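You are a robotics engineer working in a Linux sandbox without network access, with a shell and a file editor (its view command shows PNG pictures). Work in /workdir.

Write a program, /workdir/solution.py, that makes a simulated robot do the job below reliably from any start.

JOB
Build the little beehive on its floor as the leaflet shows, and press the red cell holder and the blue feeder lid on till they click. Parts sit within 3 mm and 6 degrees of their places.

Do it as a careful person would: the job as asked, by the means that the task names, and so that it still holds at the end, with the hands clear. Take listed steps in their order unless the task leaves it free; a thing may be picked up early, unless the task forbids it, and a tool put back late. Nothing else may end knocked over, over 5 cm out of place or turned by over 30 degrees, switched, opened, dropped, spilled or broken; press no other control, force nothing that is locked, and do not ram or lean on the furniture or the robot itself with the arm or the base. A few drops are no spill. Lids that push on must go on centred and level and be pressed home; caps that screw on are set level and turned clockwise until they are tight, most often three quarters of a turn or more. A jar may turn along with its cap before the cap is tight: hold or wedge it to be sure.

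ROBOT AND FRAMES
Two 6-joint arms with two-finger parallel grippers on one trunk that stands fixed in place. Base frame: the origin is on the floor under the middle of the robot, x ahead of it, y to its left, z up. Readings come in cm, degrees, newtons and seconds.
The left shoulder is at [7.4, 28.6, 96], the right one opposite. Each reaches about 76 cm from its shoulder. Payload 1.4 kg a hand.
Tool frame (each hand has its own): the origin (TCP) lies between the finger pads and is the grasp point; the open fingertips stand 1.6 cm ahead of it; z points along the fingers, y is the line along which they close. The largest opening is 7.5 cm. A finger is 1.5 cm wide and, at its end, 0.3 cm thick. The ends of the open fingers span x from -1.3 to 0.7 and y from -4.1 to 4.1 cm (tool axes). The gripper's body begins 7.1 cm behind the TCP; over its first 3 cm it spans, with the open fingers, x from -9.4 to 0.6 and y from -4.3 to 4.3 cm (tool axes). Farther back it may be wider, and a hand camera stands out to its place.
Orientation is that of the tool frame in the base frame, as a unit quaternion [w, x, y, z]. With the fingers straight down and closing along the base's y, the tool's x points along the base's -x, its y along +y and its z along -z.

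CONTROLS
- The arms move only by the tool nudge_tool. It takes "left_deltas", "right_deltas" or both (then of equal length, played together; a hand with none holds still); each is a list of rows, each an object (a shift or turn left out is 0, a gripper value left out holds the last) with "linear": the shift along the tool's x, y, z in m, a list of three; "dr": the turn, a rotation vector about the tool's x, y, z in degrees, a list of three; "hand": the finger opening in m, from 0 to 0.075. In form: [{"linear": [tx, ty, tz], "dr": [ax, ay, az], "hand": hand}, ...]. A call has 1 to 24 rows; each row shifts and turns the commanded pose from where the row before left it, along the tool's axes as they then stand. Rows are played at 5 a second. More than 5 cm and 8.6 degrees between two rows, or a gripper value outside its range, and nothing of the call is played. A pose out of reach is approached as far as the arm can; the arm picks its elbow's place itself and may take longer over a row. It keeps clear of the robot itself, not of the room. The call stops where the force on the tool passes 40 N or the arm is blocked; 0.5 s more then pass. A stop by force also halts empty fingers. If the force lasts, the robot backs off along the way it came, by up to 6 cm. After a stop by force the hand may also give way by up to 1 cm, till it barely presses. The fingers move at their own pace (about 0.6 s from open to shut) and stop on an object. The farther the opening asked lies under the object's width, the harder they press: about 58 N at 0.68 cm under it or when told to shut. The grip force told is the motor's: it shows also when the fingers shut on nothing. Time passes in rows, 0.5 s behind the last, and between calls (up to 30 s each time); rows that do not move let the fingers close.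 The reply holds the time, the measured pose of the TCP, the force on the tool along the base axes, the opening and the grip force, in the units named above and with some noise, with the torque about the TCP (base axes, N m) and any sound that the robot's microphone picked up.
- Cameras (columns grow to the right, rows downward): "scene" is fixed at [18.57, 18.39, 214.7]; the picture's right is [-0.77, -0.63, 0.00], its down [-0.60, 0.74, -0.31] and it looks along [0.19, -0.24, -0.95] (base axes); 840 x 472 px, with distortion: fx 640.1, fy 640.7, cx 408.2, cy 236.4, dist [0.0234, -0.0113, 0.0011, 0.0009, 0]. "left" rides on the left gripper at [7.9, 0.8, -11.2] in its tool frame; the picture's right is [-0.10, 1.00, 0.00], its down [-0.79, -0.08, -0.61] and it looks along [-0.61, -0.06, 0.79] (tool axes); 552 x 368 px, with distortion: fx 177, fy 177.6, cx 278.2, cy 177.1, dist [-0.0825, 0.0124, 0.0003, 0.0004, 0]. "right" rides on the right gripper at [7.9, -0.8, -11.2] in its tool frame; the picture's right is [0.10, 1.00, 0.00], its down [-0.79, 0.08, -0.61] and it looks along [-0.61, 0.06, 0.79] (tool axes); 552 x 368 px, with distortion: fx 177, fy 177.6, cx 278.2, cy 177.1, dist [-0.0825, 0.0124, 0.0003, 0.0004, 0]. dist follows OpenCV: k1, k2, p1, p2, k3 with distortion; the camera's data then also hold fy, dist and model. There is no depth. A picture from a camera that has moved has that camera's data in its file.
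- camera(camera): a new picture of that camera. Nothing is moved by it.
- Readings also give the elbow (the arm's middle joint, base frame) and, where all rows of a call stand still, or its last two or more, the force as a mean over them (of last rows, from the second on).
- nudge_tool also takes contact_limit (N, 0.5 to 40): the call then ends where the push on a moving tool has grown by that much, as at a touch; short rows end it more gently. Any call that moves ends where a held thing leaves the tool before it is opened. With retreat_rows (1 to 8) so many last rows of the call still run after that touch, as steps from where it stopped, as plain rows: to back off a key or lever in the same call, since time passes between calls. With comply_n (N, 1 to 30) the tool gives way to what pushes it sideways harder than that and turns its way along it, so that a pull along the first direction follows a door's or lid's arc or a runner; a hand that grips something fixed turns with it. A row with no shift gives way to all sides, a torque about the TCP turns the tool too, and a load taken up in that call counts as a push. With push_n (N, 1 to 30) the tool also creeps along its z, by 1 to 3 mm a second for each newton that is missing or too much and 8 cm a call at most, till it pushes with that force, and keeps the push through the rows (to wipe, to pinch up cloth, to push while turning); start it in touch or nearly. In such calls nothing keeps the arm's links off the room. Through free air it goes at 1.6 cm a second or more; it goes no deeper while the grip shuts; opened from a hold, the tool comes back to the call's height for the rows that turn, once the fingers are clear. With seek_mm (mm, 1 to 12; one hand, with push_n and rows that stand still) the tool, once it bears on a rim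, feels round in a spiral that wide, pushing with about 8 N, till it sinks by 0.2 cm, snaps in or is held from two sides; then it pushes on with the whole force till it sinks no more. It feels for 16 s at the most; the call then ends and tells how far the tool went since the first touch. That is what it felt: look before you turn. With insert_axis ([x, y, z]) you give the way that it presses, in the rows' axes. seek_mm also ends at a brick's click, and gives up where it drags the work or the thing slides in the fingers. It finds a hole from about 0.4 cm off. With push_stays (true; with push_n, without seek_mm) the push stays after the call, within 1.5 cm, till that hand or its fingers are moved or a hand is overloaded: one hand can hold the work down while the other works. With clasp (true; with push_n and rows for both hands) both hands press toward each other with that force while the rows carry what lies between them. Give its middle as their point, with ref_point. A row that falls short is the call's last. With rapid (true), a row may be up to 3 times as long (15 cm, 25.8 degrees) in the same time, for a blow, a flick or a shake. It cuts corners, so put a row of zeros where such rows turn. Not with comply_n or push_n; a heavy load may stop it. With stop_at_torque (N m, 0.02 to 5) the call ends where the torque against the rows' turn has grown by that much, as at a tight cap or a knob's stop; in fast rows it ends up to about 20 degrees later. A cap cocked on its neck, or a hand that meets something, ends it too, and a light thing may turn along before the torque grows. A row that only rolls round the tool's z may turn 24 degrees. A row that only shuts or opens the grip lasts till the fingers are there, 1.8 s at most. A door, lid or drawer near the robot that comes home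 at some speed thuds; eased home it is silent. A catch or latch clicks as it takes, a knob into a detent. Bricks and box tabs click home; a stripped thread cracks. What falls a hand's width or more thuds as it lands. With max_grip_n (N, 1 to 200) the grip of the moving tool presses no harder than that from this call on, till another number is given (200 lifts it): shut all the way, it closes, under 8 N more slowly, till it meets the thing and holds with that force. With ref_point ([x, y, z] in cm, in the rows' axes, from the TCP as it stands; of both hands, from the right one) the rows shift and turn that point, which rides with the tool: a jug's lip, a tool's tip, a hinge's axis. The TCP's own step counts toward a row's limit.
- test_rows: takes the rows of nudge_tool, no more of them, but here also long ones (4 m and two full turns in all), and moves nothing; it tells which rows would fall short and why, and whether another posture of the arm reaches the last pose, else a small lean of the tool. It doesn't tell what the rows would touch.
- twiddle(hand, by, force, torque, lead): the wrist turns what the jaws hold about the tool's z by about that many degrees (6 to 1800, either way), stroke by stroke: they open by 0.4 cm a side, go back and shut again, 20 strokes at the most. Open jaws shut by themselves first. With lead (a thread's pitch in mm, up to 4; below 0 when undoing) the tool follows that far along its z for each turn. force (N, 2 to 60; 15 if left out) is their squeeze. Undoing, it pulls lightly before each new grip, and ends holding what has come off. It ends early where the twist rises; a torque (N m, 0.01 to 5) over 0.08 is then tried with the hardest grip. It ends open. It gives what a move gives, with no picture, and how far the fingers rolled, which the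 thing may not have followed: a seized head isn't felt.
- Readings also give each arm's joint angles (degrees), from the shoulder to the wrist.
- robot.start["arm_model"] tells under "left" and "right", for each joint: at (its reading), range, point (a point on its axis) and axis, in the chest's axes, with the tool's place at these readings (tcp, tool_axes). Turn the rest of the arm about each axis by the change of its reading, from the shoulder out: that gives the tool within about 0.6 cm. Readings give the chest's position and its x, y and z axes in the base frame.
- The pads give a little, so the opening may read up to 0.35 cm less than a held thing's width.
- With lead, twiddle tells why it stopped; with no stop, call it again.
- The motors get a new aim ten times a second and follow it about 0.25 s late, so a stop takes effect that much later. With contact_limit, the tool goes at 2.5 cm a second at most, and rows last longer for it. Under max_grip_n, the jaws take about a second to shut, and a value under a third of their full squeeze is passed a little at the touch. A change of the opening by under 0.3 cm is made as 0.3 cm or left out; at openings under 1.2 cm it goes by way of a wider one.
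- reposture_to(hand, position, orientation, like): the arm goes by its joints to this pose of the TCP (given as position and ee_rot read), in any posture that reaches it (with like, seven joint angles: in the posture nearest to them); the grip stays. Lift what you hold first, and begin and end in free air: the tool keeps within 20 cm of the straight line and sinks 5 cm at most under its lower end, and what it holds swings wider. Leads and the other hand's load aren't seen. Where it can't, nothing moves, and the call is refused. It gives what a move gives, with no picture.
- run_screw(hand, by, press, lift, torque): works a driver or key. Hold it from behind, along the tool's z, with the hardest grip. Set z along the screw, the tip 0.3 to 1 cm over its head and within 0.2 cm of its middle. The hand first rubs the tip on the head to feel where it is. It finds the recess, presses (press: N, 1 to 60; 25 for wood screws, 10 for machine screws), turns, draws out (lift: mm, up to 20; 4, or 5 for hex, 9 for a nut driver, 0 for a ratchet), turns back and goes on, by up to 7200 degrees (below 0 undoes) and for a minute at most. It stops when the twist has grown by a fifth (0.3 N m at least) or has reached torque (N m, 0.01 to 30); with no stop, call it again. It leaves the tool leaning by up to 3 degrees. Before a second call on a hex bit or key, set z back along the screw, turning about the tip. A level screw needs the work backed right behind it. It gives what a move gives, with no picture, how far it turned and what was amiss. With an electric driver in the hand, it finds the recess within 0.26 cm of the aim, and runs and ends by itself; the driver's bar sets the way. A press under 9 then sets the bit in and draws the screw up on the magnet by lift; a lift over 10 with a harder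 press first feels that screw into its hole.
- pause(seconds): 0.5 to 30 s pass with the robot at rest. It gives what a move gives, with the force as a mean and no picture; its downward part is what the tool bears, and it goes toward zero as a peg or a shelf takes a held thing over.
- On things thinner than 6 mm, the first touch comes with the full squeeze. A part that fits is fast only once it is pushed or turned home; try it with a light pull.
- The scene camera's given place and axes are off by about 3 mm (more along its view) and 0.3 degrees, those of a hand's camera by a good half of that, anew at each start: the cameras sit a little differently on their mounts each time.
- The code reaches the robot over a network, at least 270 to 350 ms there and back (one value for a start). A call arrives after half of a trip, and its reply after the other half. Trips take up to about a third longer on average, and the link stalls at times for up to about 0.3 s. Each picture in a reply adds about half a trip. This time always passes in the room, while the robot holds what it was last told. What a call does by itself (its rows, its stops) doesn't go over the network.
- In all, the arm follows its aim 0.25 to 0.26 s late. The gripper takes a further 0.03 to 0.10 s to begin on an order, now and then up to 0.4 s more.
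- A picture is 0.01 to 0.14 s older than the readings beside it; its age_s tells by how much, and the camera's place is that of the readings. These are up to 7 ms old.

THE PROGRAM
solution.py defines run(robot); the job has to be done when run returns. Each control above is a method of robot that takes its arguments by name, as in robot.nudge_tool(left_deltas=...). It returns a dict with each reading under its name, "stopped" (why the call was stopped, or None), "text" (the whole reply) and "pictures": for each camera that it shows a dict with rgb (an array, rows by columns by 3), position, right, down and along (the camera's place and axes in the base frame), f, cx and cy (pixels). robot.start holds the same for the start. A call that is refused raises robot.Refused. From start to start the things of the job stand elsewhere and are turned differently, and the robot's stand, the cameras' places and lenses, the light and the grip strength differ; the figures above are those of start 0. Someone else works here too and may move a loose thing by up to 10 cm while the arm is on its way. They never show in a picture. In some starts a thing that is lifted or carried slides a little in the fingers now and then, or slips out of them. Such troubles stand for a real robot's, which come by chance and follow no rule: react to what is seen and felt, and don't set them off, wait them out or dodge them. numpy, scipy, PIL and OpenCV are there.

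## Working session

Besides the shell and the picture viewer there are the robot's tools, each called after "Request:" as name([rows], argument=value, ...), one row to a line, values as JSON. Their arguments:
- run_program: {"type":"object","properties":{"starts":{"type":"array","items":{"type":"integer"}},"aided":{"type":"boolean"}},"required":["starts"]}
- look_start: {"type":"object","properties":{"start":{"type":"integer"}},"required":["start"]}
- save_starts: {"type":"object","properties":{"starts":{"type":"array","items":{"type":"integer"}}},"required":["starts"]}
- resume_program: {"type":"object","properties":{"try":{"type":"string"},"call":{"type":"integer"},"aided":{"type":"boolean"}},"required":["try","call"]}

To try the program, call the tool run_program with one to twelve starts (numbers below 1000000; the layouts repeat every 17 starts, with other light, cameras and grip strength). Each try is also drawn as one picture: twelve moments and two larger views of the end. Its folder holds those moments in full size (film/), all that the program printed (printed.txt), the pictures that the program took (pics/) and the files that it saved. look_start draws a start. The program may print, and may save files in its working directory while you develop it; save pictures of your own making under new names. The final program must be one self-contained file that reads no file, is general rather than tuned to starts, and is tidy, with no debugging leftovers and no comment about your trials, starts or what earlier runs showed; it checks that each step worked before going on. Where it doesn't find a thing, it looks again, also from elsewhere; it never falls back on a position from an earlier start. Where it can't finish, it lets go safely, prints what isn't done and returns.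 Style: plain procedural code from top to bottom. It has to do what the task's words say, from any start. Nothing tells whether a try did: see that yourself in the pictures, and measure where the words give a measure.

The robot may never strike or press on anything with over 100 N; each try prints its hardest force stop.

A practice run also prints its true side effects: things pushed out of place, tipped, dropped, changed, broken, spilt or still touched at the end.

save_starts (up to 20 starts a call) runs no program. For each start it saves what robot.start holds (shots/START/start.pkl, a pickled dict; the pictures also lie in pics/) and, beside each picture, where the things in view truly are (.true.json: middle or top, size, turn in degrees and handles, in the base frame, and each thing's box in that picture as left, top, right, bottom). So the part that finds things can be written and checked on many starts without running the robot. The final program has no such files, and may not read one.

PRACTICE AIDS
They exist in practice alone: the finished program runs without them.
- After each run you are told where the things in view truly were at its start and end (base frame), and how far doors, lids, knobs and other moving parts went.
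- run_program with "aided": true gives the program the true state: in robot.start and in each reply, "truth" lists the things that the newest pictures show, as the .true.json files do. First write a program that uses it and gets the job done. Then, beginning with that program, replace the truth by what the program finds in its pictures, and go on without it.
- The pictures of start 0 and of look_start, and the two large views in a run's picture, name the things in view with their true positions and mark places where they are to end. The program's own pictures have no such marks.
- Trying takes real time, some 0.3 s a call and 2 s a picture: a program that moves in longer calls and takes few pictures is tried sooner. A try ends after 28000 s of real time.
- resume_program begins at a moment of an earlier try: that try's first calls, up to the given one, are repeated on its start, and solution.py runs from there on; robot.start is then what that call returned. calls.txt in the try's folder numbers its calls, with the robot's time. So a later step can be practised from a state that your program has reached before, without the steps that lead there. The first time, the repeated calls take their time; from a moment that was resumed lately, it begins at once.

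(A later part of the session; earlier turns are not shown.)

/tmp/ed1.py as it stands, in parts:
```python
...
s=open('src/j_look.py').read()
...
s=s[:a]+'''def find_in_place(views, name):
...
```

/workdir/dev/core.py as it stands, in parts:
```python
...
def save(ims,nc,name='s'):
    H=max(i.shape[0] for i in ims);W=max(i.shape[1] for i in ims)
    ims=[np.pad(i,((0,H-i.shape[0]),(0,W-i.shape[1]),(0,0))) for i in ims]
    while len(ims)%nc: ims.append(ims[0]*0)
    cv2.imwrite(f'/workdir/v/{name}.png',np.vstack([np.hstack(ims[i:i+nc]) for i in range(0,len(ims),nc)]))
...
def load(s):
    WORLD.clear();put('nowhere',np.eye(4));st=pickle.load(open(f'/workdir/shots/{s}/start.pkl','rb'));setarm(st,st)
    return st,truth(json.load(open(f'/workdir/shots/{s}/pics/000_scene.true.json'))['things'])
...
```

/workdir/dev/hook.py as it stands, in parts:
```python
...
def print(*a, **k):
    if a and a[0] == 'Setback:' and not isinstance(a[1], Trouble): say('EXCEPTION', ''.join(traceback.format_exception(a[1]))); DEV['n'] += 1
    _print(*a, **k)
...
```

View /workdir/v/s.png

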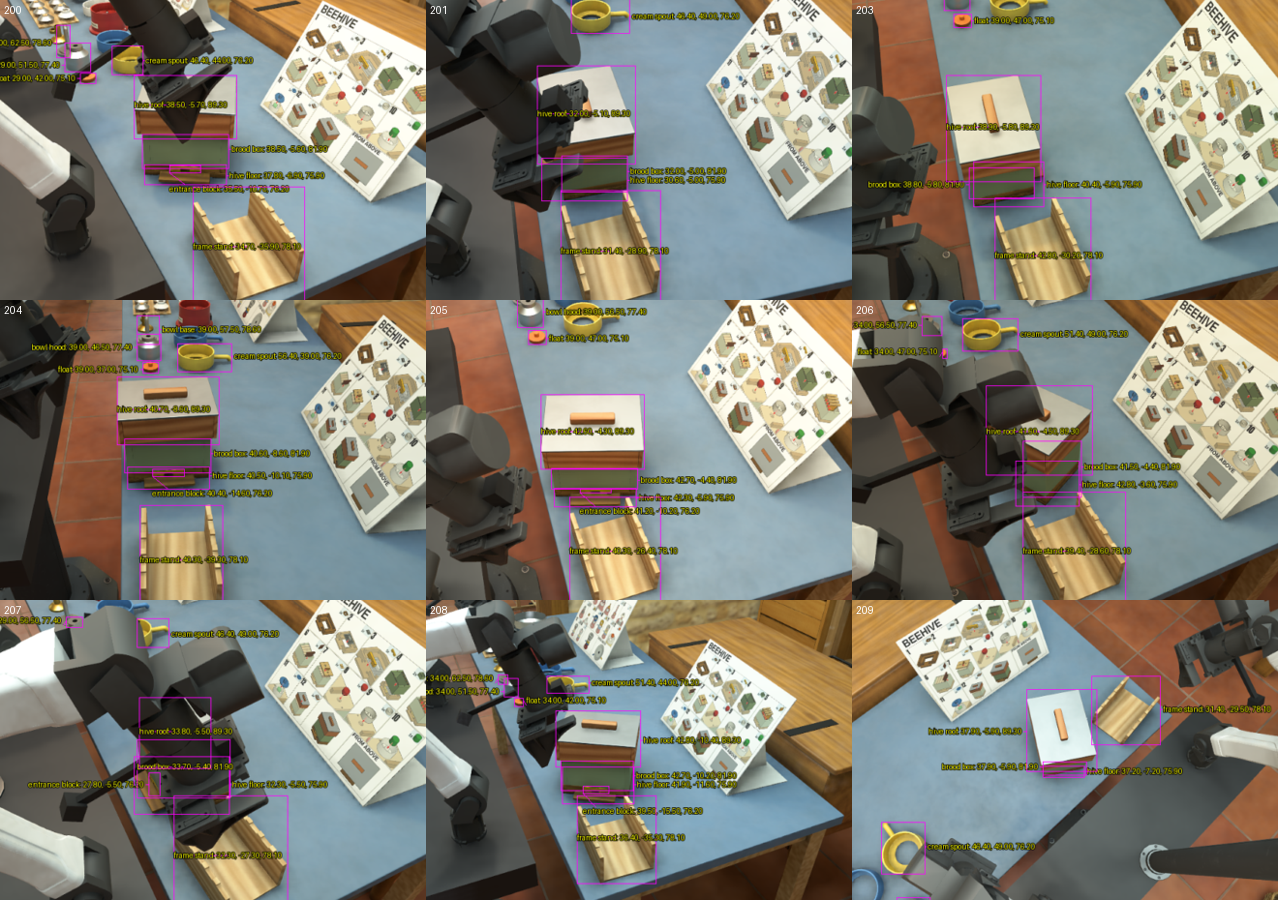

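```bash
cd /workdir && cat src/i_move.py
```

```text
# ------------------------------------------------------------------------------------------------------------- moving
# A joint's command has to lead its reading by a steady sag and, while it turns, by the slack of its friction. Both are
# learnt on the way. A joint that breaks loose goes some least way, so a smaller change needs a run-up.

SAG = np.array([0.0, -0.27, 0.0, -0.2, 0.0, 0.05])
SLACK = np.array([0.4, 1.35, 0.82, 0.64, 0.72, 0.6])
LEAST_CHANGE = np.array([0.25, 0.5, 0.45, 0.35, 0.35, 0.35])
RUN_UP = np.array([0.7, 1.1, 1.1, 1.0, 1.0, 1.0])
RUN_UP_WAY = np.array([1, 1, 1, -1, 1, 1])
RUN_UP_ERROR = np.array([0.12, 0.23, 0.35, 0.22, 0.15, 0.18])
STIFFNESS = np.array([80.0, 80.0, 80.0, 10.0, 10.0, 10.0])      # N m per radian
MOST_LEAD = 11.5                                                # cm; with more, the robot takes the arm to be blocked
JOINT_SETS = np.array(list(itertools.product((0, 1), repeat=6)))
SHOULDER = np.eye(6)[1]
TCP = np.zeros(3)
HEARD = []


def take_readings(reply):
    HEARD.extend(sound for sound in ("click", "snap") if sound in reply["text"])
    for hand in HANDS:
        ARMS[hand]["opening"] = reply[hand + "_opening"]
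        assume(hand, read_joints(reply, hand))


def has_clicked():
    """Whether the part that is next has been heard to click home."""
    return bool(HEARD) and any(PARTS[name]["clicks"] for name in ORDER[len(BUILT):][:1])


def wake_arms(robot):
    """Takes the first readings, and sets the cameras where they are said to be."""
    pictures = robot.start["pictures"]
    take_readings(robot.start)
    put("scene camera", camera_pose(pictures["scene"]))
    for hand in HANDS:
        ARMS[hand].update(command=ARMS[hand]["joints"], sag=SAG, slack=SLACK, seen_at=None, width=0.0,
                          doubt=np.array([np.diag([0.2, slack / 4]) ** 2 for slack in SLACK]))
        put(hand + " camera", where(hand) @ inverse(read_tool(robot.start, hand)) @ camera_pose(pictures[hand]), hand)


def doubt_sag(hand, degrees):
    ARMS[hand]["doubt"][:, 0, 0] += degrees ** 2


def point_rates(hand, point, joints=None):
    """The jacobian for a point in the tool's axes."""
    joints = ARMS[hand]["joints"] if joints is None else joints
    rates = jacobian(hand, joints)
    rates[:3] += np.cross(np.radians(rates[3:].T), true_tool(hand, joints)[:3, :3] @ point).T
    return rates


def lead_for(hand, joints, point, force):
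    """How far the joints' commands have to lead for a point of the tool to bear upward with a force."""
    return np.degrees(np.degrees(point_rates(hand, point, joints)[2]) / 100 * force / STIFFNESS)


def sag_at(hand, joints):
    """The lead that holds the arm in a posture, with what it carries."""
    middles = {name: into(where(hand), carried(where(name), SOLIDS[name].mean(axis=0))) for name in held_by(hand)}
    return ARMS[hand]["sag"] + sum(lead_for(hand, joints, middles[name], PARTS[name]["weight"]) for name in middles)


def learnt_lead(hand):
    return {key: ARMS[hand][key].copy() for key in ("sag", "slack", "doubt")}


def learn_lead(hand, way, shortfall):
    """A Kalman step for each joint's sag and slack, from how far it fell short of its aim when turning that way, or
    strayed when it was to stand still."""
    arm, rates = ARMS[hand], np.c_[(way != 0) | (np.abs(shortfall) > 0.25), way]
    spread = np.einsum("jab,jb->ja", arm["doubt"], rates)
    gain = spread / (np.sum(spread * rates, axis=1) + RUN_UP_ERROR ** 2)[:, None]
    arm["sag"] = np.clip(arm["sag"] + gain[:, 0] * np.clip(shortfall, -0.8, 0.8), -3, 3)
    arm["slack"] = np.clip(arm["slack"] + gain[:, 1] * np.clip(shortfall, -0.4, 0.4), SLACK / 3, SLACK * 2.5)
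    arm["doubt"] += np.diag([0.05, 0.015]) ** 2 - gain[:, :, None] * spread[:, None]


def rows_through(hand, commands):
    tools = [tool_at(hand, joints) for joints in [ARMS[hand]["command"], *commands]]
    return [row_between(*pair) for pair in zip(tools, tools[1:])]


def stay_put(robot, hand, reply):
    """Makes the place where the arm has got to its command again."""
    command = ARMS[hand]["joints"]
    try:
        take_readings(robot.reposture_to(hand=hand, position=reply[hand + "_position"],
                                         orientation=reply[hand + "_ee_rot"], like=reply[hand + "_joint angles"]))
    except robot.Refused:
        return
    ARMS[hand].update(command=command, sag=SAG)
    doubt_sag(hand, 0.3)


def play(robot, hand, commands, opening=None):
    """Plays joint commands as rows, and makes sure that the arm got through and still has what it held."""
    arm = ARMS[hand]
    commands = np.clip(commands, JOINT_LOW + (0, 0, 6, 0, 0, 0), JOINT_HIGH)
    commands = postures_along(hand, [arm["command"], *commands], 4.6, 8.0)
    rows = rows_through(hand, commands)
    if opening is not None:
        rows[0]["hand"] = min(opening, 7.5) / 100
    for first in range(0, len(rows), 24):
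        reply = robot.nudge_tool(**{hand + "_deltas": rows[first:first + 24]})
        take_readings(reply)
        arm["command"] = arm["joints"] if reply["stopped"] else commands[first:first + 24][-1]
        hindered = reply["stopped"] or "out of reach" in reply["text"]
        if "out of reach" in reply["text"] and "other arm" not in reply["text"]:
            SHUNNED[hand].append((arm["command"], 20))
        if hindered:
            stay_put(robot, hand, reply)
        if held_by(hand) and arm["opening"] < arm["width"] / 3:
            name = held_by(hand)[0]
            forget(name)
            raise Trouble(f"the {name} slipped out of the fingers")
        if hindered or "thud" in reply["text"]:
            raise Trouble(f"the {hand} arm was hindered" if hindered else "something has fallen")
    return reply


def set_grip(robot, hand, opening):
    play(robot, hand, [ARMS[hand]["command"]] * 3, opening)
    doubt_sag(hand, 0.3)


def travel(robot, hand, goal, opening=None):
    """Takes the arm briskly to a posture, clear of everything."""
    arm, goal = ARMS[hand], np.clip(goal, JOINT_LOW + (2, 2, 10, 2, 2, 2), JOINT_HIGH - 2)
    if np.abs(goal - arm["joints"]).max() < 3 and (opening is None or abs(opening - arm["opening"]) < 0.3):
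        return
    way = plan_way(hand, goal)[1]
    last = next((corner for corner in way[::-1] if np.abs(goal - corner).max() > 1), way[0])
    rest = goal + sag_at(hand, goal)
    end = rest + arm["slack"] * np.clip((goal - last) / 3, -0.6, 0.6)
    fine = postures_along(hand, [arm["command"], *way[1:-1], end], 0.75, 1.45)
    steps = {0, 2, *range(5, len(fine), 3 if held_by(hand) else 5), *(len(fine) - back for back in (1, 2, 4))}
    commands = [posture for step, posture in enumerate(fine) if step in steps] + [end, rest]
    trial = robot.test_rows(**{hand + "_deltas": rows_through(hand, commands[::-1 - len(commands) // 24][::-1])})
    if "would meet" in trial["text"]:
        SHUNNED[hand].append((goal, 20))
        raise Trouble(f"the {hand} arm can't get there")
    reply = play(robot, hand, commands, opening)
    doubt_sag(hand, 0.2)
    if np.abs(goal - arm["joints"]).max() > 3.5:
        stay_put(robot, hand, reply)


def park(robot, hand):
    travel(robot, hand, REST[hand])


def go_to(robot, hand, tool, opening=None):
    """Takes the tool briskly to a pose; the other arm makes way first where it has to."""
    goal = joints_to_read(hand, tool)
    if is_in_way(other_hand(hand), goal):
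        park(robot, other_hand(hand))
    travel(robot, hand, goal, opening)


def creep(robot, hand, change, free=True, run_up=False):
    """Turns the joints slowly by change and leaves them slack. In free air it learns their sag and slack."""
    arm, way = ARMS[hand], np.sign(change)
    if run_up:
        way = np.where(np.abs(change) < RUN_UP, np.abs(way) * RUN_UP_WAY, way)
    aim = arm["joints"] + change
    rest = aim + sag_at(hand, aim)
    end = rest + way * arm["slack"]
    if run_up:
        ramp = [end - share * way * (RUN_UP + 2 * arm["slack"]) for share in (1, 1, 0.75, 0.5, 0.25, 0)]
    else:
        count = max(2, len(postures_along(hand, [arm["joints"], aim], 0.6, 1.8)))
        ramp = list(np.linspace(end - change - 0.1 * way * arm["slack"], end, count + 1))
    play(robot, hand, ramp + [end, end, rest])
    if free:
        learn_lead(hand, way, aim - arm["joints"])


def best_change(hand, rates, wanted, run_up=False):
    """The change that does most of what the wanted one does, by these weighed rates. Each joint that turns adds its
    own error, and one that would turn by under its least change without a run-up is unsure."""
    joints, miss, used = ARMS[hand]["joints"], rates @ wanted, rates.T * JOINT_SETS[:, :, None]
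    changes = np.linalg.solve(used @ used.transpose(0, 2, 1) + 0.01 * np.eye(6), (used @ miss)[..., None])[..., 0]
    changes = (np.clip(joints + changes, JOINT_LOW + SLACK + 0.5, JOINT_HIGH - SLACK - 0.5) - joints) * JOINT_SETS
    errors = np.where(run_up | (np.abs(changes) > LEAST_CHANGE), RUN_UP_ERROR * 0.5, LEAST_CHANGE)
    costs = length(np.hstack([changes @ rates.T - miss, errors * JOINT_SETS * length(rates.T)]))
    return changes[run_up + np.argmin(costs[int(run_up):])]


def steer(robot, hand, goal, point=TCP, twist=0.4, free=True):
    """One slow step toward a tool pose, judged at a point in the tool's axes. twist: the turn that hardly matters."""
    rates = point_rates(hand, point) / np.array([0.06, 0.06, 0.1, 0.7, 0.7, twist])[:, None]
    change = best_change(hand, rates, joints_to_read(hand, goal) - ARMS[hand]["joints"])
    if change.any():
        creep(robot, hand, change, free)


def glide(robot, hand, goal, point=TCP, twist=0.4, within=0.25):
    """Moves the hand slowly, and straight up or down, to a tool pose."""
    def miss():
        return carried(goal, point) - carried(where(hand), point)

    lead, steps = learnt_lead(hand), int(abs(miss()[2]) / 3.2) + 4
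    for step in range(1, steps + 3):
        rise = miss()[2]
        ARMS[hand]["doubt"][:, 1, 1] += 0.15 ** 2 * (step >= steps)
        steer(robot, hand, shifted(z=rise / np.ceil(abs(rise) / 3.5 + 1e-6) - rise) @ goal, point, twist)
        if length(miss()) < within:
            return
        if length(miss()) < within + 0.4 and step >= steps:
            break
    ARMS[hand].update(lead)
    if length(miss()) > within + 0.4:
        raise Trouble(f"the {hand} hand is blocked")


def is_in_reach(hand, tool):
    joints = joints_to_read(hand, tool)
    return np.all((joints > JOINT_LOW + (0, 0, 14, 0, 0, 0)) & (joints < JOINT_HIGH))


def lift(robot, hand, height, gently=True):
    """Raises the hand straight up, as far as the arm reaches."""
    start = where(hand)
    rises = [1.0] * gently + list(np.linspace(gently, height, int(np.ceil((height - gently) / 3.5)) + 1)[1:])
    for rise in rises:
        if rise <= 1 or is_in_reach(hand, shifted(z=rise) @ start):
            steer(robot, hand, shifted(z=rise) @ start, free=rise > 1)


def sink(robot, hand, goal, point=TCP, twist=0.4):
    """Lowers the hand along the upright line through the goal till it bears on something or is well under the goal."""
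    step, height = 0.7, where(hand)[2, 3] - goal[2, 3]
    while step < (2.5 if height > 0.75 else 1.5) and height > -0.4 and not has_clicked():
        steer(robot, hand, shifted(z=height - step) @ goal, point, twist, free=False)
        before, height = height, where(hand)[2, 3] - goal[2, 3]
        if before - height < 0.35:
            step += 0.5 if height > 0.2 else 1


def bear_down(robot, hand, force):
    """Sets the arm to press straight down, from where it stands, with about this force or as hard as it can."""
    arm = ARMS[hand]
    lead = lead_for(hand, arm["joints"], TCP, -force)
    lead /= max(length(point_rates(hand, TCP)[:3] @ lead) / MOST_LEAD, 1)
    end = arm["joints"] + sag_at(hand, arm["joints"]) + lead
    return play(robot, hand, postures_along(hand, [arm["command"], end], 0.8, 2) + [end])
```

```bash
cd /workdir && cat src/h_plan.py
```

```text
# ----------------------------------------------------------------------------------------------------------- planning
# Choices are weighed by costs; BARRED or more means that it can't be done.

BARRED = 100.0
REGRASP = 14.0          # above this cost a part is set down and taken anew, where that is cheaper
REST = {"left": np.array([15.0, -32, 110, 78, 0, 0]), "right": np.array([-15.0, -32, 110, 78, 0, 0])}
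WAY_ROOM = 3.5          # that a brisk move keeps from everything
EASY_REACH = 54.0       # from a shoulder, across the table
MOST_INWARD = 72.0      # the swing at which an arm meets the trunk
SHUNNED = {hand: [] for hand in HANDS}      # postures in which a step has failed, each with its cost
OPENINGS = {}                               # what best_opening has worked out
TRUNK = make_shape([(-20, 14, -50, 50, 0, 97), (-20, 12, -14, 14, 97, 160)], spacing=20)


def skin(hulls, spacing):
    """Points all over these convex pieces."""
    points = []
    for face in np.vstack([hull["faces"] for hull in hulls]):
        count = int(np.ceil(length(face - np.roll(face, 1, axis=0)).max() / spacing))
        points += [(i, j, count - i - j) @ face / count for i in range(count + 1) for j in range(count + 1 - i)]
    points = np.array(points)
    spread = np.unique(np.round(points / spacing), axis=0, return_index=True)[1]
    return np.vstack([points[spread]] + [hull["corners"] for hull in hulls])


FINGER_SKIN = np.vstack([skin(FINGER_HULLS[:1], 0.5), skin(FINGER_HULLS[1:], 1.2)])
PALM_SKIN = skin(PALM_HULLS + CAMERA_HULLS, 2.0)
ROUGH_SKINS = skin(FINGER_HULLS, 4.0), skin(PALM_HULLS + CAMERA_HULLS, 4.0)
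HAND_CORNERS = np.vstack([PALM_HULLS[0]["corners"], CAMERA_HULLS[0]["corners"]])
LINK_SKINS = {index: skin([LINK_HULLS[index]], spacing) for index, spacing in ((2, 6.0), (3, 3.5))}
HAND_MARGINS = np.r_[np.tile(0.07 * (1.6 - FINGER_SKIN[:, 2]), 2), np.full(len(PALM_SKIN), 1.0)]


def hand_points(opening, finger=FINGER_SKIN, palm=PALM_SKIN):
    finger = finger + (0, opening / 2, 0)
    return np.vstack([finger, finger * (1, -1, 1), palm])


def hand_room(tool, opening, names):
    """The least room, up to 1 cm, that the hand has beyond its margins."""
    points = carried(tool, hand_points(opening))
    room = min(1.0, np.min(points[:, 2] - np.minimum(HAND_MARGINS, 0.75)) - TABLE + 0.1)
    for name in names:
        local = into(where(name), points)
        near = outside_bounds(SHAPES[name], local) < HAND_MARGINS + room
        if near.any():
            room = min(room, np.min(depth_outside(SHAPES[name], local[near]) - HAND_MARGINS[near]))
    return room


def crowding(hand, tool, opening, names):
    """The cost of the nearness of a hand and its forearm to these things."""
    room = hand_room(tool, opening, names)
    if room < -0.15:
        return BARRED * (1 - room)
    frames = joint_frames(hand, joints_to_read(hand, tool))
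    forearm = np.vstack([carried(frames[index], points) for index, points in LINK_SKINS.items()])
    gap = min([gaps_to(name, where(name), forearm) for name in names] + [forearm[:, 2].min() - TABLE])
    return BARRED if gap < 1.5 else 8 * max(0.3 - room, 0) + 1 - room + max(4 - gap, 0)


def strain(hand, tools, placing=False):
    """The cost of tool poses for the arm's joints and for coming near to the trunk or the table. A stretched arm is
    unsteady, which matters most in placing."""
    joints = joints_to_read(hand, tools)
    room = np.minimum(joints - JOINT_LOW, JOINT_HIGH - joints)
    room[..., 0] = np.minimum(room[..., 0], MOST_INWARD + joints[..., 0] * np.sign(ARM_FOOT[hand][1]))
    nearest = np.min(tools[..., ::2, :3] @ HAND_CORNERS.T, axis=-1) + tools[..., ::2, 3]
    room = np.concatenate([room, nearest - (TRUNK["high"][0], TABLE)], axis=-1)
    tight = np.maximum(1 - room[..., :7] / (40, 40, 60, 18, 70, 35, 10), 0)
    stretched = (60 if placing else 8) * np.maximum(1 - room[..., 2] / 40, 0) ** 2
    shunned = sum(cost * np.maximum(1 - length(joints - posture) / 30, 0) for posture, cost in SHUNNED[hand])
    barred = BARRED * (room < (5, 5, 16, 4, 8, 6, 3.5, 0.5)).any(axis=-1) + 5 * (room[..., 6] < 5.2)
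    return tight ** 2 @ (3, 3, 6, 2, 3, 3, 5) + stretched + shunned + barred


def lifting_strain(hand, name, tools, placing=False):
    """The cost of holding a part with these tool poses and of lifting it from there."""
    lifted = strain(hand, shifted(z=max(PARTS[name]["lift"], 2.5) + 2) @ tools)
    rolled = is_round(name) & (np.abs(tools[..., 2, 1]) > 0.3)
    return strain(hand, tools, placing) + np.where(lifted < BARRED, lifted / 2, lifted) + BARRED * rolled


def grasp_strain(hand, name, frames, placing=False):
    """The cost of holding a part at these poses, for each of its grasps, in the turn that suits the arm best."""
    part = PARTS[name]
    tools = frames[..., None, None, :, :] @ part["turns"][:, None] @ part["grasps"]
    return lifting_strain(hand, name, tools, placing).min(axis=-2) + part["costs"]


def holder_of(name):
    return WORLD[name]["parent"] if WORLD[name]["parent"] in HANDS else None


def tool_for(name, frame):
    """The pose of the tool that brings the part it holds to this pose."""
    return frame @ inverse(WORLD[name]["pose"])


def rough_cost(name, starts, goals):
    """The cost of taking a part from start to goal poses in one grasp, whatever stands in the way."""
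    costs = [0.6 * grasp_strain(hand, name, starts) + grasp_strain(hand, name, goals, True) for hand in HANDS]
    return np.min(costs, axis=(0, -1))


def others_than(name):
    return [other for other in things() if name not in lineage(other)]


def slanted(grasps, up, skew, lean):
    """The grasps, turned about the way up and leant aside, with the fingertips kept in their place."""
    out = turned(*up * skew) @ grasps @ turned(x=lean)
    out[..., 3] += (grasps - out) @ (0, 0, 1.6, 1)
    return out


def best_opening(hand, tool, width, slant):
    """The cost of a hand's nearness to things as it stands round a part, and the opening for that."""
    key = hash((hand, tool.tobytes(), width, *(where(name).tobytes() for name in things())))
    if key not in OPENINGS:
        wide = min(width + 2.4 + slant / 15, 7.5)
        OPENINGS[key] = min((crowding(hand, tool, opening, things()) + wide - opening, opening)
                            for opening in np.maximum(wide - np.array([0, 0.8, 1.4]), width + 0.7))
    return OPENINGS[key]


def best_grasp(name, goal, slants=((0, 0),)):
    """The best plan to take a part, to the goal if one is given, with one of these pairs of skew and lean; None if
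    there is none. A part that is taken at a slant comes to lie squarely in the fingers."""
    part = PARTS[name]
    square = part["turns"][:, None] @ part["grasps"]
    grasps = np.concatenate([slanted(square, where(name)[2, :3], *slant) for slant in slants], axis=1)
    slant_of, widths = np.repeat(np.abs(slants), len(part["widths"]), axis=0), np.tile(part["widths"], len(slants))
    own_costs = np.tile(part["costs"], len(slants)) + slant_of @ (1 / 6, 1 / 4)
    square = np.tile(square, (1, len(slants), 1, 1))
    tools = where(name) @ grasps, where(name) @ grasps if goal is None else goal @ square
    costs = [np.array([lifting_strain(hand, name, tools[end], end) + own_costs for hand in HANDS]) for end in (0, 1)]
    openings = {}
    while True:
        totals = 0.6 * costs[0].min(axis=1) + costs[1].min(axis=1)
        side, index = np.unravel_index(totals.argmin(), totals.shape)
        if totals[side, index] >= BARRED / 2:
            return None
        keys = [(end, side, costs[end][side, :, index].argmin(), index) for end in (0, 1)]
        hand, width, slant = HANDS[side], widths[index], slant_of[index].sum()
        if all(key in openings for key in keys):
            return {"cost": totals[side, index], "hand": hand, "opening": openings[keys[0]], "width": width,
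                    "grasp": grasps[keys[0][2], index], "square": square[keys[0][2], index], "slant": slant}
        end, _, way, _ = key = next(key for key in keys if key not in openings)
        tool = tools[end][way, index]
        if end == 0:
            cost, openings[key] = best_opening(hand, tool, width, slant)
        else:
            cost, openings[key] = crowding(hand, tool, width + 0.7, others_than(name)), None
        costs[end][side, way, index] += cost


def best_placing(name, goal):
    """The cost and the tool's pose to put a held part at the goal, in the turn that suits the arm best."""
    hand, tools = holder_of(name), tool_for(name, goal @ PARTS[name]["turns"])
    costs = lifting_strain(hand, name, tools, True)
    costs += [crowding(hand, tool, ARMS[hand]["width"] + 0.7, others_than(name)) for tool in tools]
    return costs.min(), tools[costs.argmin()]


def plan_grasp(name, goal=None):
    """The hand, grasp and opening to take a part to the goal; at a slant only if no hand can take it squarely."""
    if name not in loose_things() or best_grasp(name, None):
        return best_grasp(name, goal)
    skews = [0] if is_standing(name) and is_round(name) else range(-45, 46, 15)
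    return best_grasp(name, goal, list(itertools.product(skews, (0, -7, 7, -14, 14))))


def moving_cost(name, goal):
    """The cost of bringing a part to the goal in one grasp, from the hand or from where it lies."""
    if holder_of(name):
        return best_placing(name, goal)[0]
    plan = plan_grasp(name, goal)
    return plan["cost"] if plan else BARRED


def seating_cost(name):
    """The cost of bringing a part to its seat in one square grasp."""
    if holder_of(name):
        return best_placing(name, seat_of(name))[0]
    plan = best_grasp(name, seat_of(name))
    return plan["cost"] if plan else BARRED


def fetching_cost(name, spot, site, upright_spots=()):
    """The cost of taking a part from this spot to its seat, with the hive at that site built up to it. If it lies on
    its side there, the cost of standing it up at one of the upright spots."""
    now, cost = dict(WORLD), 0
    put(name, spot)
    if not is_standing(name):
        cost = min((moving_cost(name, upright) for upright in upright_spots), default=BARRED)
    elif name in ORDER:
        put("floor", site)
        for earlier in ORDER[len(BUILT):ORDER.index(name)]:
            put(earlier, seat_of(earlier), PARTS[earlier]["carrier"])
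        cost = seating_cost(name)
    WORLD.update(now)
    return cost


def footprint(name, margin, on_side=False):
    """Points all over a part's outline on the table, in its own axes."""
    low, high = SHAPES[name]["low"] - margin, SHAPES[name]["high"] + margin
    x, y, z = (np.linspace(low[i], high[i], int((high[i] - low[i]) / 1.5) + 2) for i in range(3))
    return corners(x, y, z if on_side else (0.5,))


def table_poses(xs, ys, turns):
    return np.array([shifted(x, y, TABLE) @ turned(z=turn) for x, y, turn in corners(xs, ys, turns)])


def spread_over(frames, points):
    return np.einsum("nij,mj->nmi", frames[:, :3, :3], points) + frames[:, None, :3, 3]


def gaps_to(name, frame, points):
    """How near each set of points comes to a thing at that pose."""
    return outside_bounds(SHAPES[name], into(frame, points)).min(axis=-1)


def table_cost(points, room):
    """The cost of each set of points for lying off the table, or with less than this room from anything unknown."""
    known = known_cells(things()) | GROUND["ours"]
    clear = (known | (off_table(CELLS) > -1.5)).reshape(90, -1).astype(np.uint8)
    clear = cv2.morphologyEx(clear, cv2.MORPH_CLOSE, np.ones((3, 3)))
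    gaps = cell_values(cv2.distanceTransform(clear, cv2.DIST_L2, 5), points).min(axis=-1)
    free = (cell_values(known, points) & (off_table(points) < -0.5)).all(axis=-1)
    return BARRED * ~free + np.maximum(room - gaps, 0) ** 2 / 4


def site_points(sites):
    """The table that the hive needs at these poses of its floor."""
    return spread_over(sites, np.vstack([footprint("floor", 0.3), footprint("roof", 0.3)]))


def unlike(frames, costs, shift, turn):
    """The indices of these poses by rising cost, leaving out what is barred and what is much like an earlier one."""
    costs, turns = costs.copy(), np.array([yaw_of(frame) for frame in frames])
    while costs.size and costs.min() < BARRED:
        index = costs.argmin()
        near = length((frames - frames[index])[:, :2, 3]) < shift
        costs[near & (abs(wrapped(turns - turns[index])) < turn)] = np.inf
        yield index


def building_cost(site, set_aside):
    """The cost of all grasps that it takes to build the hive at a site, with some small parts taken out of the way."""
    now = dict(WORLD)
    for name in set_aside:
        forget(name)
    cost = 0 if np.allclose(site, where("floor")) else moving_cost("floor", site)
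    put("floor", site)
    for name in ORDER:
        if cost < BARRED:
            direct = seating_cost(name) if name in things() else BARRED
            put(name, seat_of(name), PARTS[name]["carrier"])
            regrasp = 2 if name in set_aside else 5 if name in SMALL else 12
            cost += direct if direct < REGRASP else min(direct, seating_cost(name) / 1.6 + regrasp)
    WORLD.update(now)
    return cost


def choose_site():
    """Where the hive is best built, and the small parts that lie in the way there."""
    sites = table_poses(np.arange(32, 60, 2), np.arange(-18, 15, 2), range(0, 360, 15))
    sites = np.vstack([where("floor")[None], sites])
    points, costs, in_way = site_points(sites), np.r_[0, np.full(len(sites) - 1, 4.0)], {}
    for name in others_than("floor"):
        gaps = gaps_to(name, where(name), points)
        if name in SMALL:
            in_way[name] = gaps < 1.5
            costs += np.where(in_way[name], 2.5, 0.3 * np.maximum(4 - gaps, 0))
        elif WORLD[name]["parent"] is None:
            costs += np.where(gaps < 1, BARRED, 0.6 * np.maximum(4 - gaps, 0))
    costs[1:] += table_cost(points[1:], 8)
    costs[0] = min(costs[0], 10)
    rough, free = costs.copy(), np.flatnonzero(costs < BARRED)
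    rough[free[1:]] += rough_cost("floor", sites[0], sites[free[1:]])
    for name in ("grille", "block", "box", FRAMES[0], FRAMES[2], "dummy", "crown", "lid", "roof"):
        seats = sites[free] @ seat_in_hive(name)
        at_seat = np.min([grasp_strain(hand, name, seats, True) for hand in HANDS], axis=(0, -1))
        direct = rough_cost(name, where(name), seats) if name in things() else at_seat
        rough[free] += np.minimum(direct, at_seat + 9) * (1.7 if name in IN_STAND else 1) / 1.5
    best = np.inf, 0
    for count, index in enumerate(itertools.islice(unlike(sites, rough, 5, 25), 30)):
        if count < 6 or best[0] > BARRED:
            cost = costs[index] + building_cost(sites[index], [name for name in in_way if in_way[name][index]])
            best = min(best, (cost, index))
    return sites[best[1]], [name for name in in_way if in_way[name][best[1]]]


def free_spots(name, site, on_side=False):
    """The poses that a part can have on the free table, off the hive's site, and their costs."""
    turns = np.arange(0, 360, 45) if on_side else np.arange(0, 360 / len(PARTS[name]["turns"]), 22.5)
    spots = table_poses(np.arange(22, 68, 2), np.arange(-46, 47, 2), turns) @ shifted(z=-TABLE) @ RESTS[name][on_side]
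    points = spread_over(spots, footprint(name, 0.3, on_side)) * (1, 1, 0) + (0, 0, TABLE + 0.5)
    gaps = np.min([gaps_to(other, where(other), points) for other in others_than(name)]
                  + [gaps_to(other, site, points) - 1 for other in ("floor", "roof")], axis=0)
    reach = np.min([length(spots[:, :2, 3] - ARM_FOOT[hand][:2]) for hand in HANDS], axis=0)
    costs = table_cost(points, 14) + np.where(gaps > 1.5, 0.5 * np.maximum(7 - gaps, 0), BARRED)
    costs += np.maximum(reach - EASY_REACH, 0) ** 2 / 3
    return spots[costs < BARRED], costs[costs < BARRED]


def righting_spots(name, site):
    """For each hand and each grasp on a tipped part, the best spot, if any, at which it can stand the part up."""
    part, (spots, costs), found = PARTS[name], free_spots(name, site), []
    spots, costs = (spots[:, None] @ part["turns"]).reshape(-1, 4, 4), np.repeat(costs, len(part["turns"]))
    for hand, index in itertools.product(HANDS, np.flatnonzero(part["costs"] == TIPPED_GRASP)):
        tools, opening = spots @ part["grasps"][index], part["widths"][index] + 0.7
        options = itertools.islice(unlike(spots, costs + lifting_strain(hand, name, tools, True), 3, 20), 100)
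        roomy = (spots[option] for option in options if crowding(hand, tools[option], opening, others_than(name)) < 4)
        found += itertools.islice(roomy, 1)
    return np.reshape(found, (-1, 4, 4))


def choose_spot(name, site, on_side=False):
    """A free pose on the table, off the hive's site, that a part can be put at. Best is one from which it can be taken
    straight to its seat; else one that is unlike its present pose will do. None if there is no such pose. A tipped part
    that can't be stood up at once goes on its side first."""
    part, hand = PARTS[name], holder_of(name)
    if not (hand or plan_grasp(name)):
        return None
    spots, costs = free_spots(name, site, on_side)
    goals = righting_spots(name, site) if on_side else site @ seat_in_hive(name)[None]
    if hand:
        rough = lifting_strain(hand, name, tool_for(name, spots[:, None] @ part["turns"]), True).min(axis=1)
    else:
        away = length((spots - where(name))[:, :2, 3])
        alike = np.abs(spots - where(name))[:, :2, :2].max(axis=(1, 2)) * (on_side or not part["round"]) + away / 12
        costs += 20 * (alike < 0.5)
        rough = np.minimum(rough_cost(name, where(name), spots), BARRED / 3 + away / 3)
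    rough += rough_cost(name, spots[:, None], goals).min(axis=1, initial=BARRED / 4)
    best, most = (BARRED, None), BARRED / 3 * (1 + on_side / 2)
    for count, index in enumerate(itertools.islice(unlike(spots, costs + rough, 3, 20), 90)):
        if count < 12 or best[0] > most:
            cost = costs[index] + moving_cost(name, spots[index])
            if cost < best[0]:
                cost += min(fetching_cost(name, spots[index], site, goals), most)
                best = min(best, (cost, spots[index]), key=lambda pair: pair[0])
    if best[1] is None and not on_side and tilt_of(where(name)) > 45 and len(RESTS[name]) > 1:
        return choose_spot(name, site, True)
    return best[1]


def other_hand(hand):
    return HANDS[hand == "left"]


def held_by(hand):
    return [name for name in things() if hand in lineage(name)]


def hand_and_load(hand):
    """Points on a hand and on what it holds, in the tool's axes."""
    tool = inverse(where(hand))
    load = [carried(tool @ where(name), SHAPES[name]["points"][::1 + len(SHAPES[name]["points"]) // 90])
            for name in held_by(hand)]
    return np.vstack([hand_points(ARMS[hand]["opening"] if load else 7.5, *ROUGH_SKINS)] + load)


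def is_clear(hand):
    """Whether a hand and its load are well away from the table and the things on it."""
    points = carried(where(hand), hand_and_load(hand))
    gaps = [gaps_to(name, where(name), points) for name in things() if hand not in lineage(name)]
    return min(gaps + [points[:, 2].min() - TABLE]) > 2


def way_room(hand, postures, other_hulls):
    """For each posture: how near it comes to things, to the trunk and to the other arm, and how high it is above the
    table."""
    points = spread_over(np.array([true_tool(hand, joints) for joints in postures]), hand_and_load(hand))
    frames = np.array([joint_frames(hand, joints) for joints in postures])
    whole = np.hstack([points] + [spread_over(frames[:, index], part) for index, part in LINK_SKINS.items()])
    to_things = [gaps_to(name, where(name), whole) for name in things() if hand not in lineage(name)]
    to_trunk = depth_outside(TRUNK, whole.reshape(-1, 3)).reshape(len(postures), -1).min(axis=1)
    to_arm = [(into(frame, whole) @ hull["planes"][:, :3].T + hull["planes"][:, 3]).max(axis=2).min(axis=1) - 1.5
              for hull, frame in other_hulls]
    swing = max(map(size_of, held_by(hand)), default=0) / 12        # how far a load may be off its way
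    gaps = np.min(to_things + [to_trunk + 99], axis=0) - swing, to_trunk, np.min(to_arm, axis=0)
    return np.array(gaps), points[..., 2].min(axis=1) - TABLE


def way_cost(gaps, heights):
    touches = np.vstack([gaps, heights]) < 0.5
    return np.sum(np.maximum(WAY_ROOM - gaps, 0) ** 2) + 20 * touches.sum() + np.maximum(11 - heights, 0).sum() / 5


def postures_along(hand, corners_of_way, shift, turn):
    """Postures along straight joint moves, no more than about a shift and a turn of the tool apart."""
    postures = []
    for first, second in zip(corners_of_way, corners_of_way[1:]):
        tools = [tool_at(hand, joints) for joints in np.linspace(first, second, 7)]
        steps = np.array([step_between(*pair) for pair in zip(tools, tools[1:])])
        count = 6 * max(length(steps[:, :3]).max() / shift, length(steps[:, 3:]).max() / turn)
        postures += list(np.linspace(first, second, max(1, int(np.ceil(count))) + 1)[1:])
    return postures


def plan_way(hand, goal):
    """The cost and the corners, in joint angles, of the clearest way from the arm's posture to the goal."""
    start, hulls = ARMS[hand]["joints"], robot_hulls(other_hand(hand))
    best = np.inf, None
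    for first, second, drawn_in in sorted(itertools.product((0, 12, 28), (0, 12, 28), (0, 0.45)), key=sum):
        vias = [np.clip(end + rise * np.array([0, -1, 0, 1, 0, 0]), JOINT_LOW + 3, JOINT_HIGH - 3)
                for end, rise in ((start, first), (goal, second))]
        vias[1:1] = [(1 - drawn_in) * (vias[0] + vias[1]) / 2 + drawn_in * REST[hand]] if drawn_in else []
        effort = (first + second + 60 * drawn_in) / 20
        if effort < best[0]:
            way = [start, *vias, goal]
            gaps, heights = way_room(hand, [start, *postures_along(hand, way, 3, 12), goal], hulls)
            gaps[1] += max(WAY_ROOM - gaps[1, [0, -1]].min(), 0)      # as near to the trunk as the ends are will do
            best = min(best, (effort + way_cost(gaps[:, 1:], heights[1:]), way), key=lambda pair: pair[0])
    return best


def assume(hand, joints):
    ARMS[hand]["joints"] = joints
    put(hand, true_tool(hand, joints))


def is_in_way(other, goal):
    """Whether the way of one arm to a posture would be clearer with the other arm parked."""
    hand, now = other_hand(other), ARMS[other]["joints"]
    cost = plan_way(hand, goal)[0]
    if cost < 1 or np.abs(now - REST[other]).max() < 5:
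        return False
    assume(other, REST[other])
    cost -= plan_way(hand, goal)[0]
    assume(other, now)
    return cost > 1


def plan_watch(worker, name, drop):
    """The posture from which the other hand's camera best sees a part in the worker's hand come down by drop."""
    hand, now = other_hand(worker), {side: ARMS[side]["joints"] for side in HANDS}
    hulls, eye = robot_hulls(worker), where(hand + " camera")
    assume(worker, joints_to_read(worker, shifted(z=-drop) @ where(worker)))
    hulls += robot_hulls(worker)
    low, high = np.maximum(SHAPES[name]["low"], (-99, -99, PARTS[name]["rims"][-1]["key"][2])), SHAPES[name]["high"]
    points = carried(where(name), corners(*np.linspace(low, np.minimum(high, (99, 99, low[2] + 2.5)), 4).T))
    target, best_range = points.mean(axis=0), 19 + 0.35 * length(high - low)
    options = corners(np.arange(-180, 180, 15), (25, 40, 55, 70), (-80, -40, 0, 40, 80))
    sights = np.tile([tool_pose(target, *option) for option in options], (4, 1, 1))
    ranges = np.repeat(best_range + np.array([0, 4, 9, 16]), len(options))
    tools = sights @ turned(y=6) @ shifted(*-WORLD[hand + " camera"]["pose"][:3, 3])
    tools[:, :3, 3] -= ranges[:, None] * sights[:, :3, 2]
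    tools, ranges = np.vstack([tools, where(hand)[None]]), np.r_[ranges, length(target - eye[:3, 3])]
    lines = np.vstack([sights[:, :3, 2], unit(target - eye[:3, 3])])
    alike = lines @ unit(target - where(worker + " camera")[:3, 3])
    costs = strain(hand, tools) / 2 + np.abs(ranges - best_range) / 4 + 4 * alike ** 2 + 6 * (lines[:, 2] + 0.65) ** 2
    costs[-1] += -0.8 if lines[-1] @ eye[:3, 2] > 0.7 else BARRED
    best = BARRED / 2, REST[hand]
    for index in np.argsort(costs)[:300]:
        if costs[index] < best[0]:
            joints = joints_to_read(hand, tools[index])
            gaps, heights = way_room(hand, [joints], hulls)
            if min(gaps.min(), heights[0] - 2) > 3:
                assume(hand, joints)
                hidden = robot_hides(hand + " camera", points) | things_hide(hand + " camera", points, loose_things())
                cost = costs[index] + 8 * hidden.mean() + 3 * way_cost(gaps - 1, heights)
                best = min(best, (cost, joints), key=lambda pair: pair[0])
    for side in HANDS:
        assume(side, now[side])
    return best[1]
```

```bash
cd /workdir && sed -n '985,1040p' runs/028_start202/calls.txt | awk '{printf "%s:%s:%s ", $1,$2,substr($4,1,5)}'; python - <<'E'
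from PIL import Image, ImageDraw
import glob,os,json
fs=sorted(glob.glob('runs/028_start202/pics/*_left.png'),key=lambda f:int(os.path.basename(f).split('_')[0]))
fs=[f for f in fs if int(os.path.basename(f).split('_')[0])>=985]
print([os.path.basename(f).split('_')[0] for f in fs])
W,H=256,171
fs=fs[:35]
out=Image.new('RGB',(W*5,H*7))
for i,f in enumerate(fs):
    im=Image.open(f).resize((W,H))
    j=json.load(open(f[:-4]+'.json'))
    ImageDraw.Draw(im).text((4,4),os.path.basename(f).split('_')[0]+' '+str([round(v) for v in j['position']]),fill='yellow')
    out.paste(im,(i%5*W,i//5*H))
out.save('v/s.png')
E
```

```text
985:1858.0:test_ 986:1863.1:nudge 987:1863.4:camer 988:1863.8:camer 989:1864.2:camer 990:1871.3:test_ 991:1876.6:nudge 992:1877.2:test_ 993:1882.8:nudge 994:1883.8:nudge 995:1884.2:camer 996:1884.6:camer 997:1890.6:test_ 998:1894.2:nudge 999:1894.5:camer 1000:1897.7:nudge 1001:1899.7:nudge 1002:1901.7:nudge 1003:1903.7:nudge 1004:1906.1:nudge 1005:1908.1:nudge 1006:1908.4:camer 1007:1911.3:nudge 1008:1913.6:nudge 1009:1915.4:nudge 1010:1918.3:nudge 1011:1918.6:camer 1012:1921.0:test_ 1013:1926.6:nudge 1014:1927.6:nudge 1015:1928.3:test_ 1016:1933.9:nudge 1017:1936.1:nudge 1018:1936.4:camer 1019:1939.5:nudge 1020:1940.8:nudge 1021:1941.3:test_ 1022:1947.2:nudge 1023:1948.5:nudge 1024:1948.8:camer 1025:1949.3:camer 1026:1949.7:camer 1027:1956.5:test_ 1028:1962.2:nudge 1029:1965.2:nudge 1030:1965.6:test_ 1031:1971.2:nudge 1032:1971.5:camer 1033:1972.0:camer 1034:1979.9:nudge 1035:1981.9:nudge 1036:1983.9:nudge 1037:1985.9:nudge 1038:1987.9:nudge 1039:1989.9:nudge 1040:1991.3:nudge ['986', '990', '995', '999', '1008', '1011', '1016', '1019', '1030', '1036', '1039', '1052', '1059', '1063', '1070', '1075', '1082', '1089', '1096', '1112', '1119', '1137', '1144',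 '1163', '1170', '1180', '1187', '1190', '1208', '1216', '1234', '1241', '1247', '1254', '1260', '1266', '1272', '1275', '1282', '1292', '1299', '1306', '1313']
```

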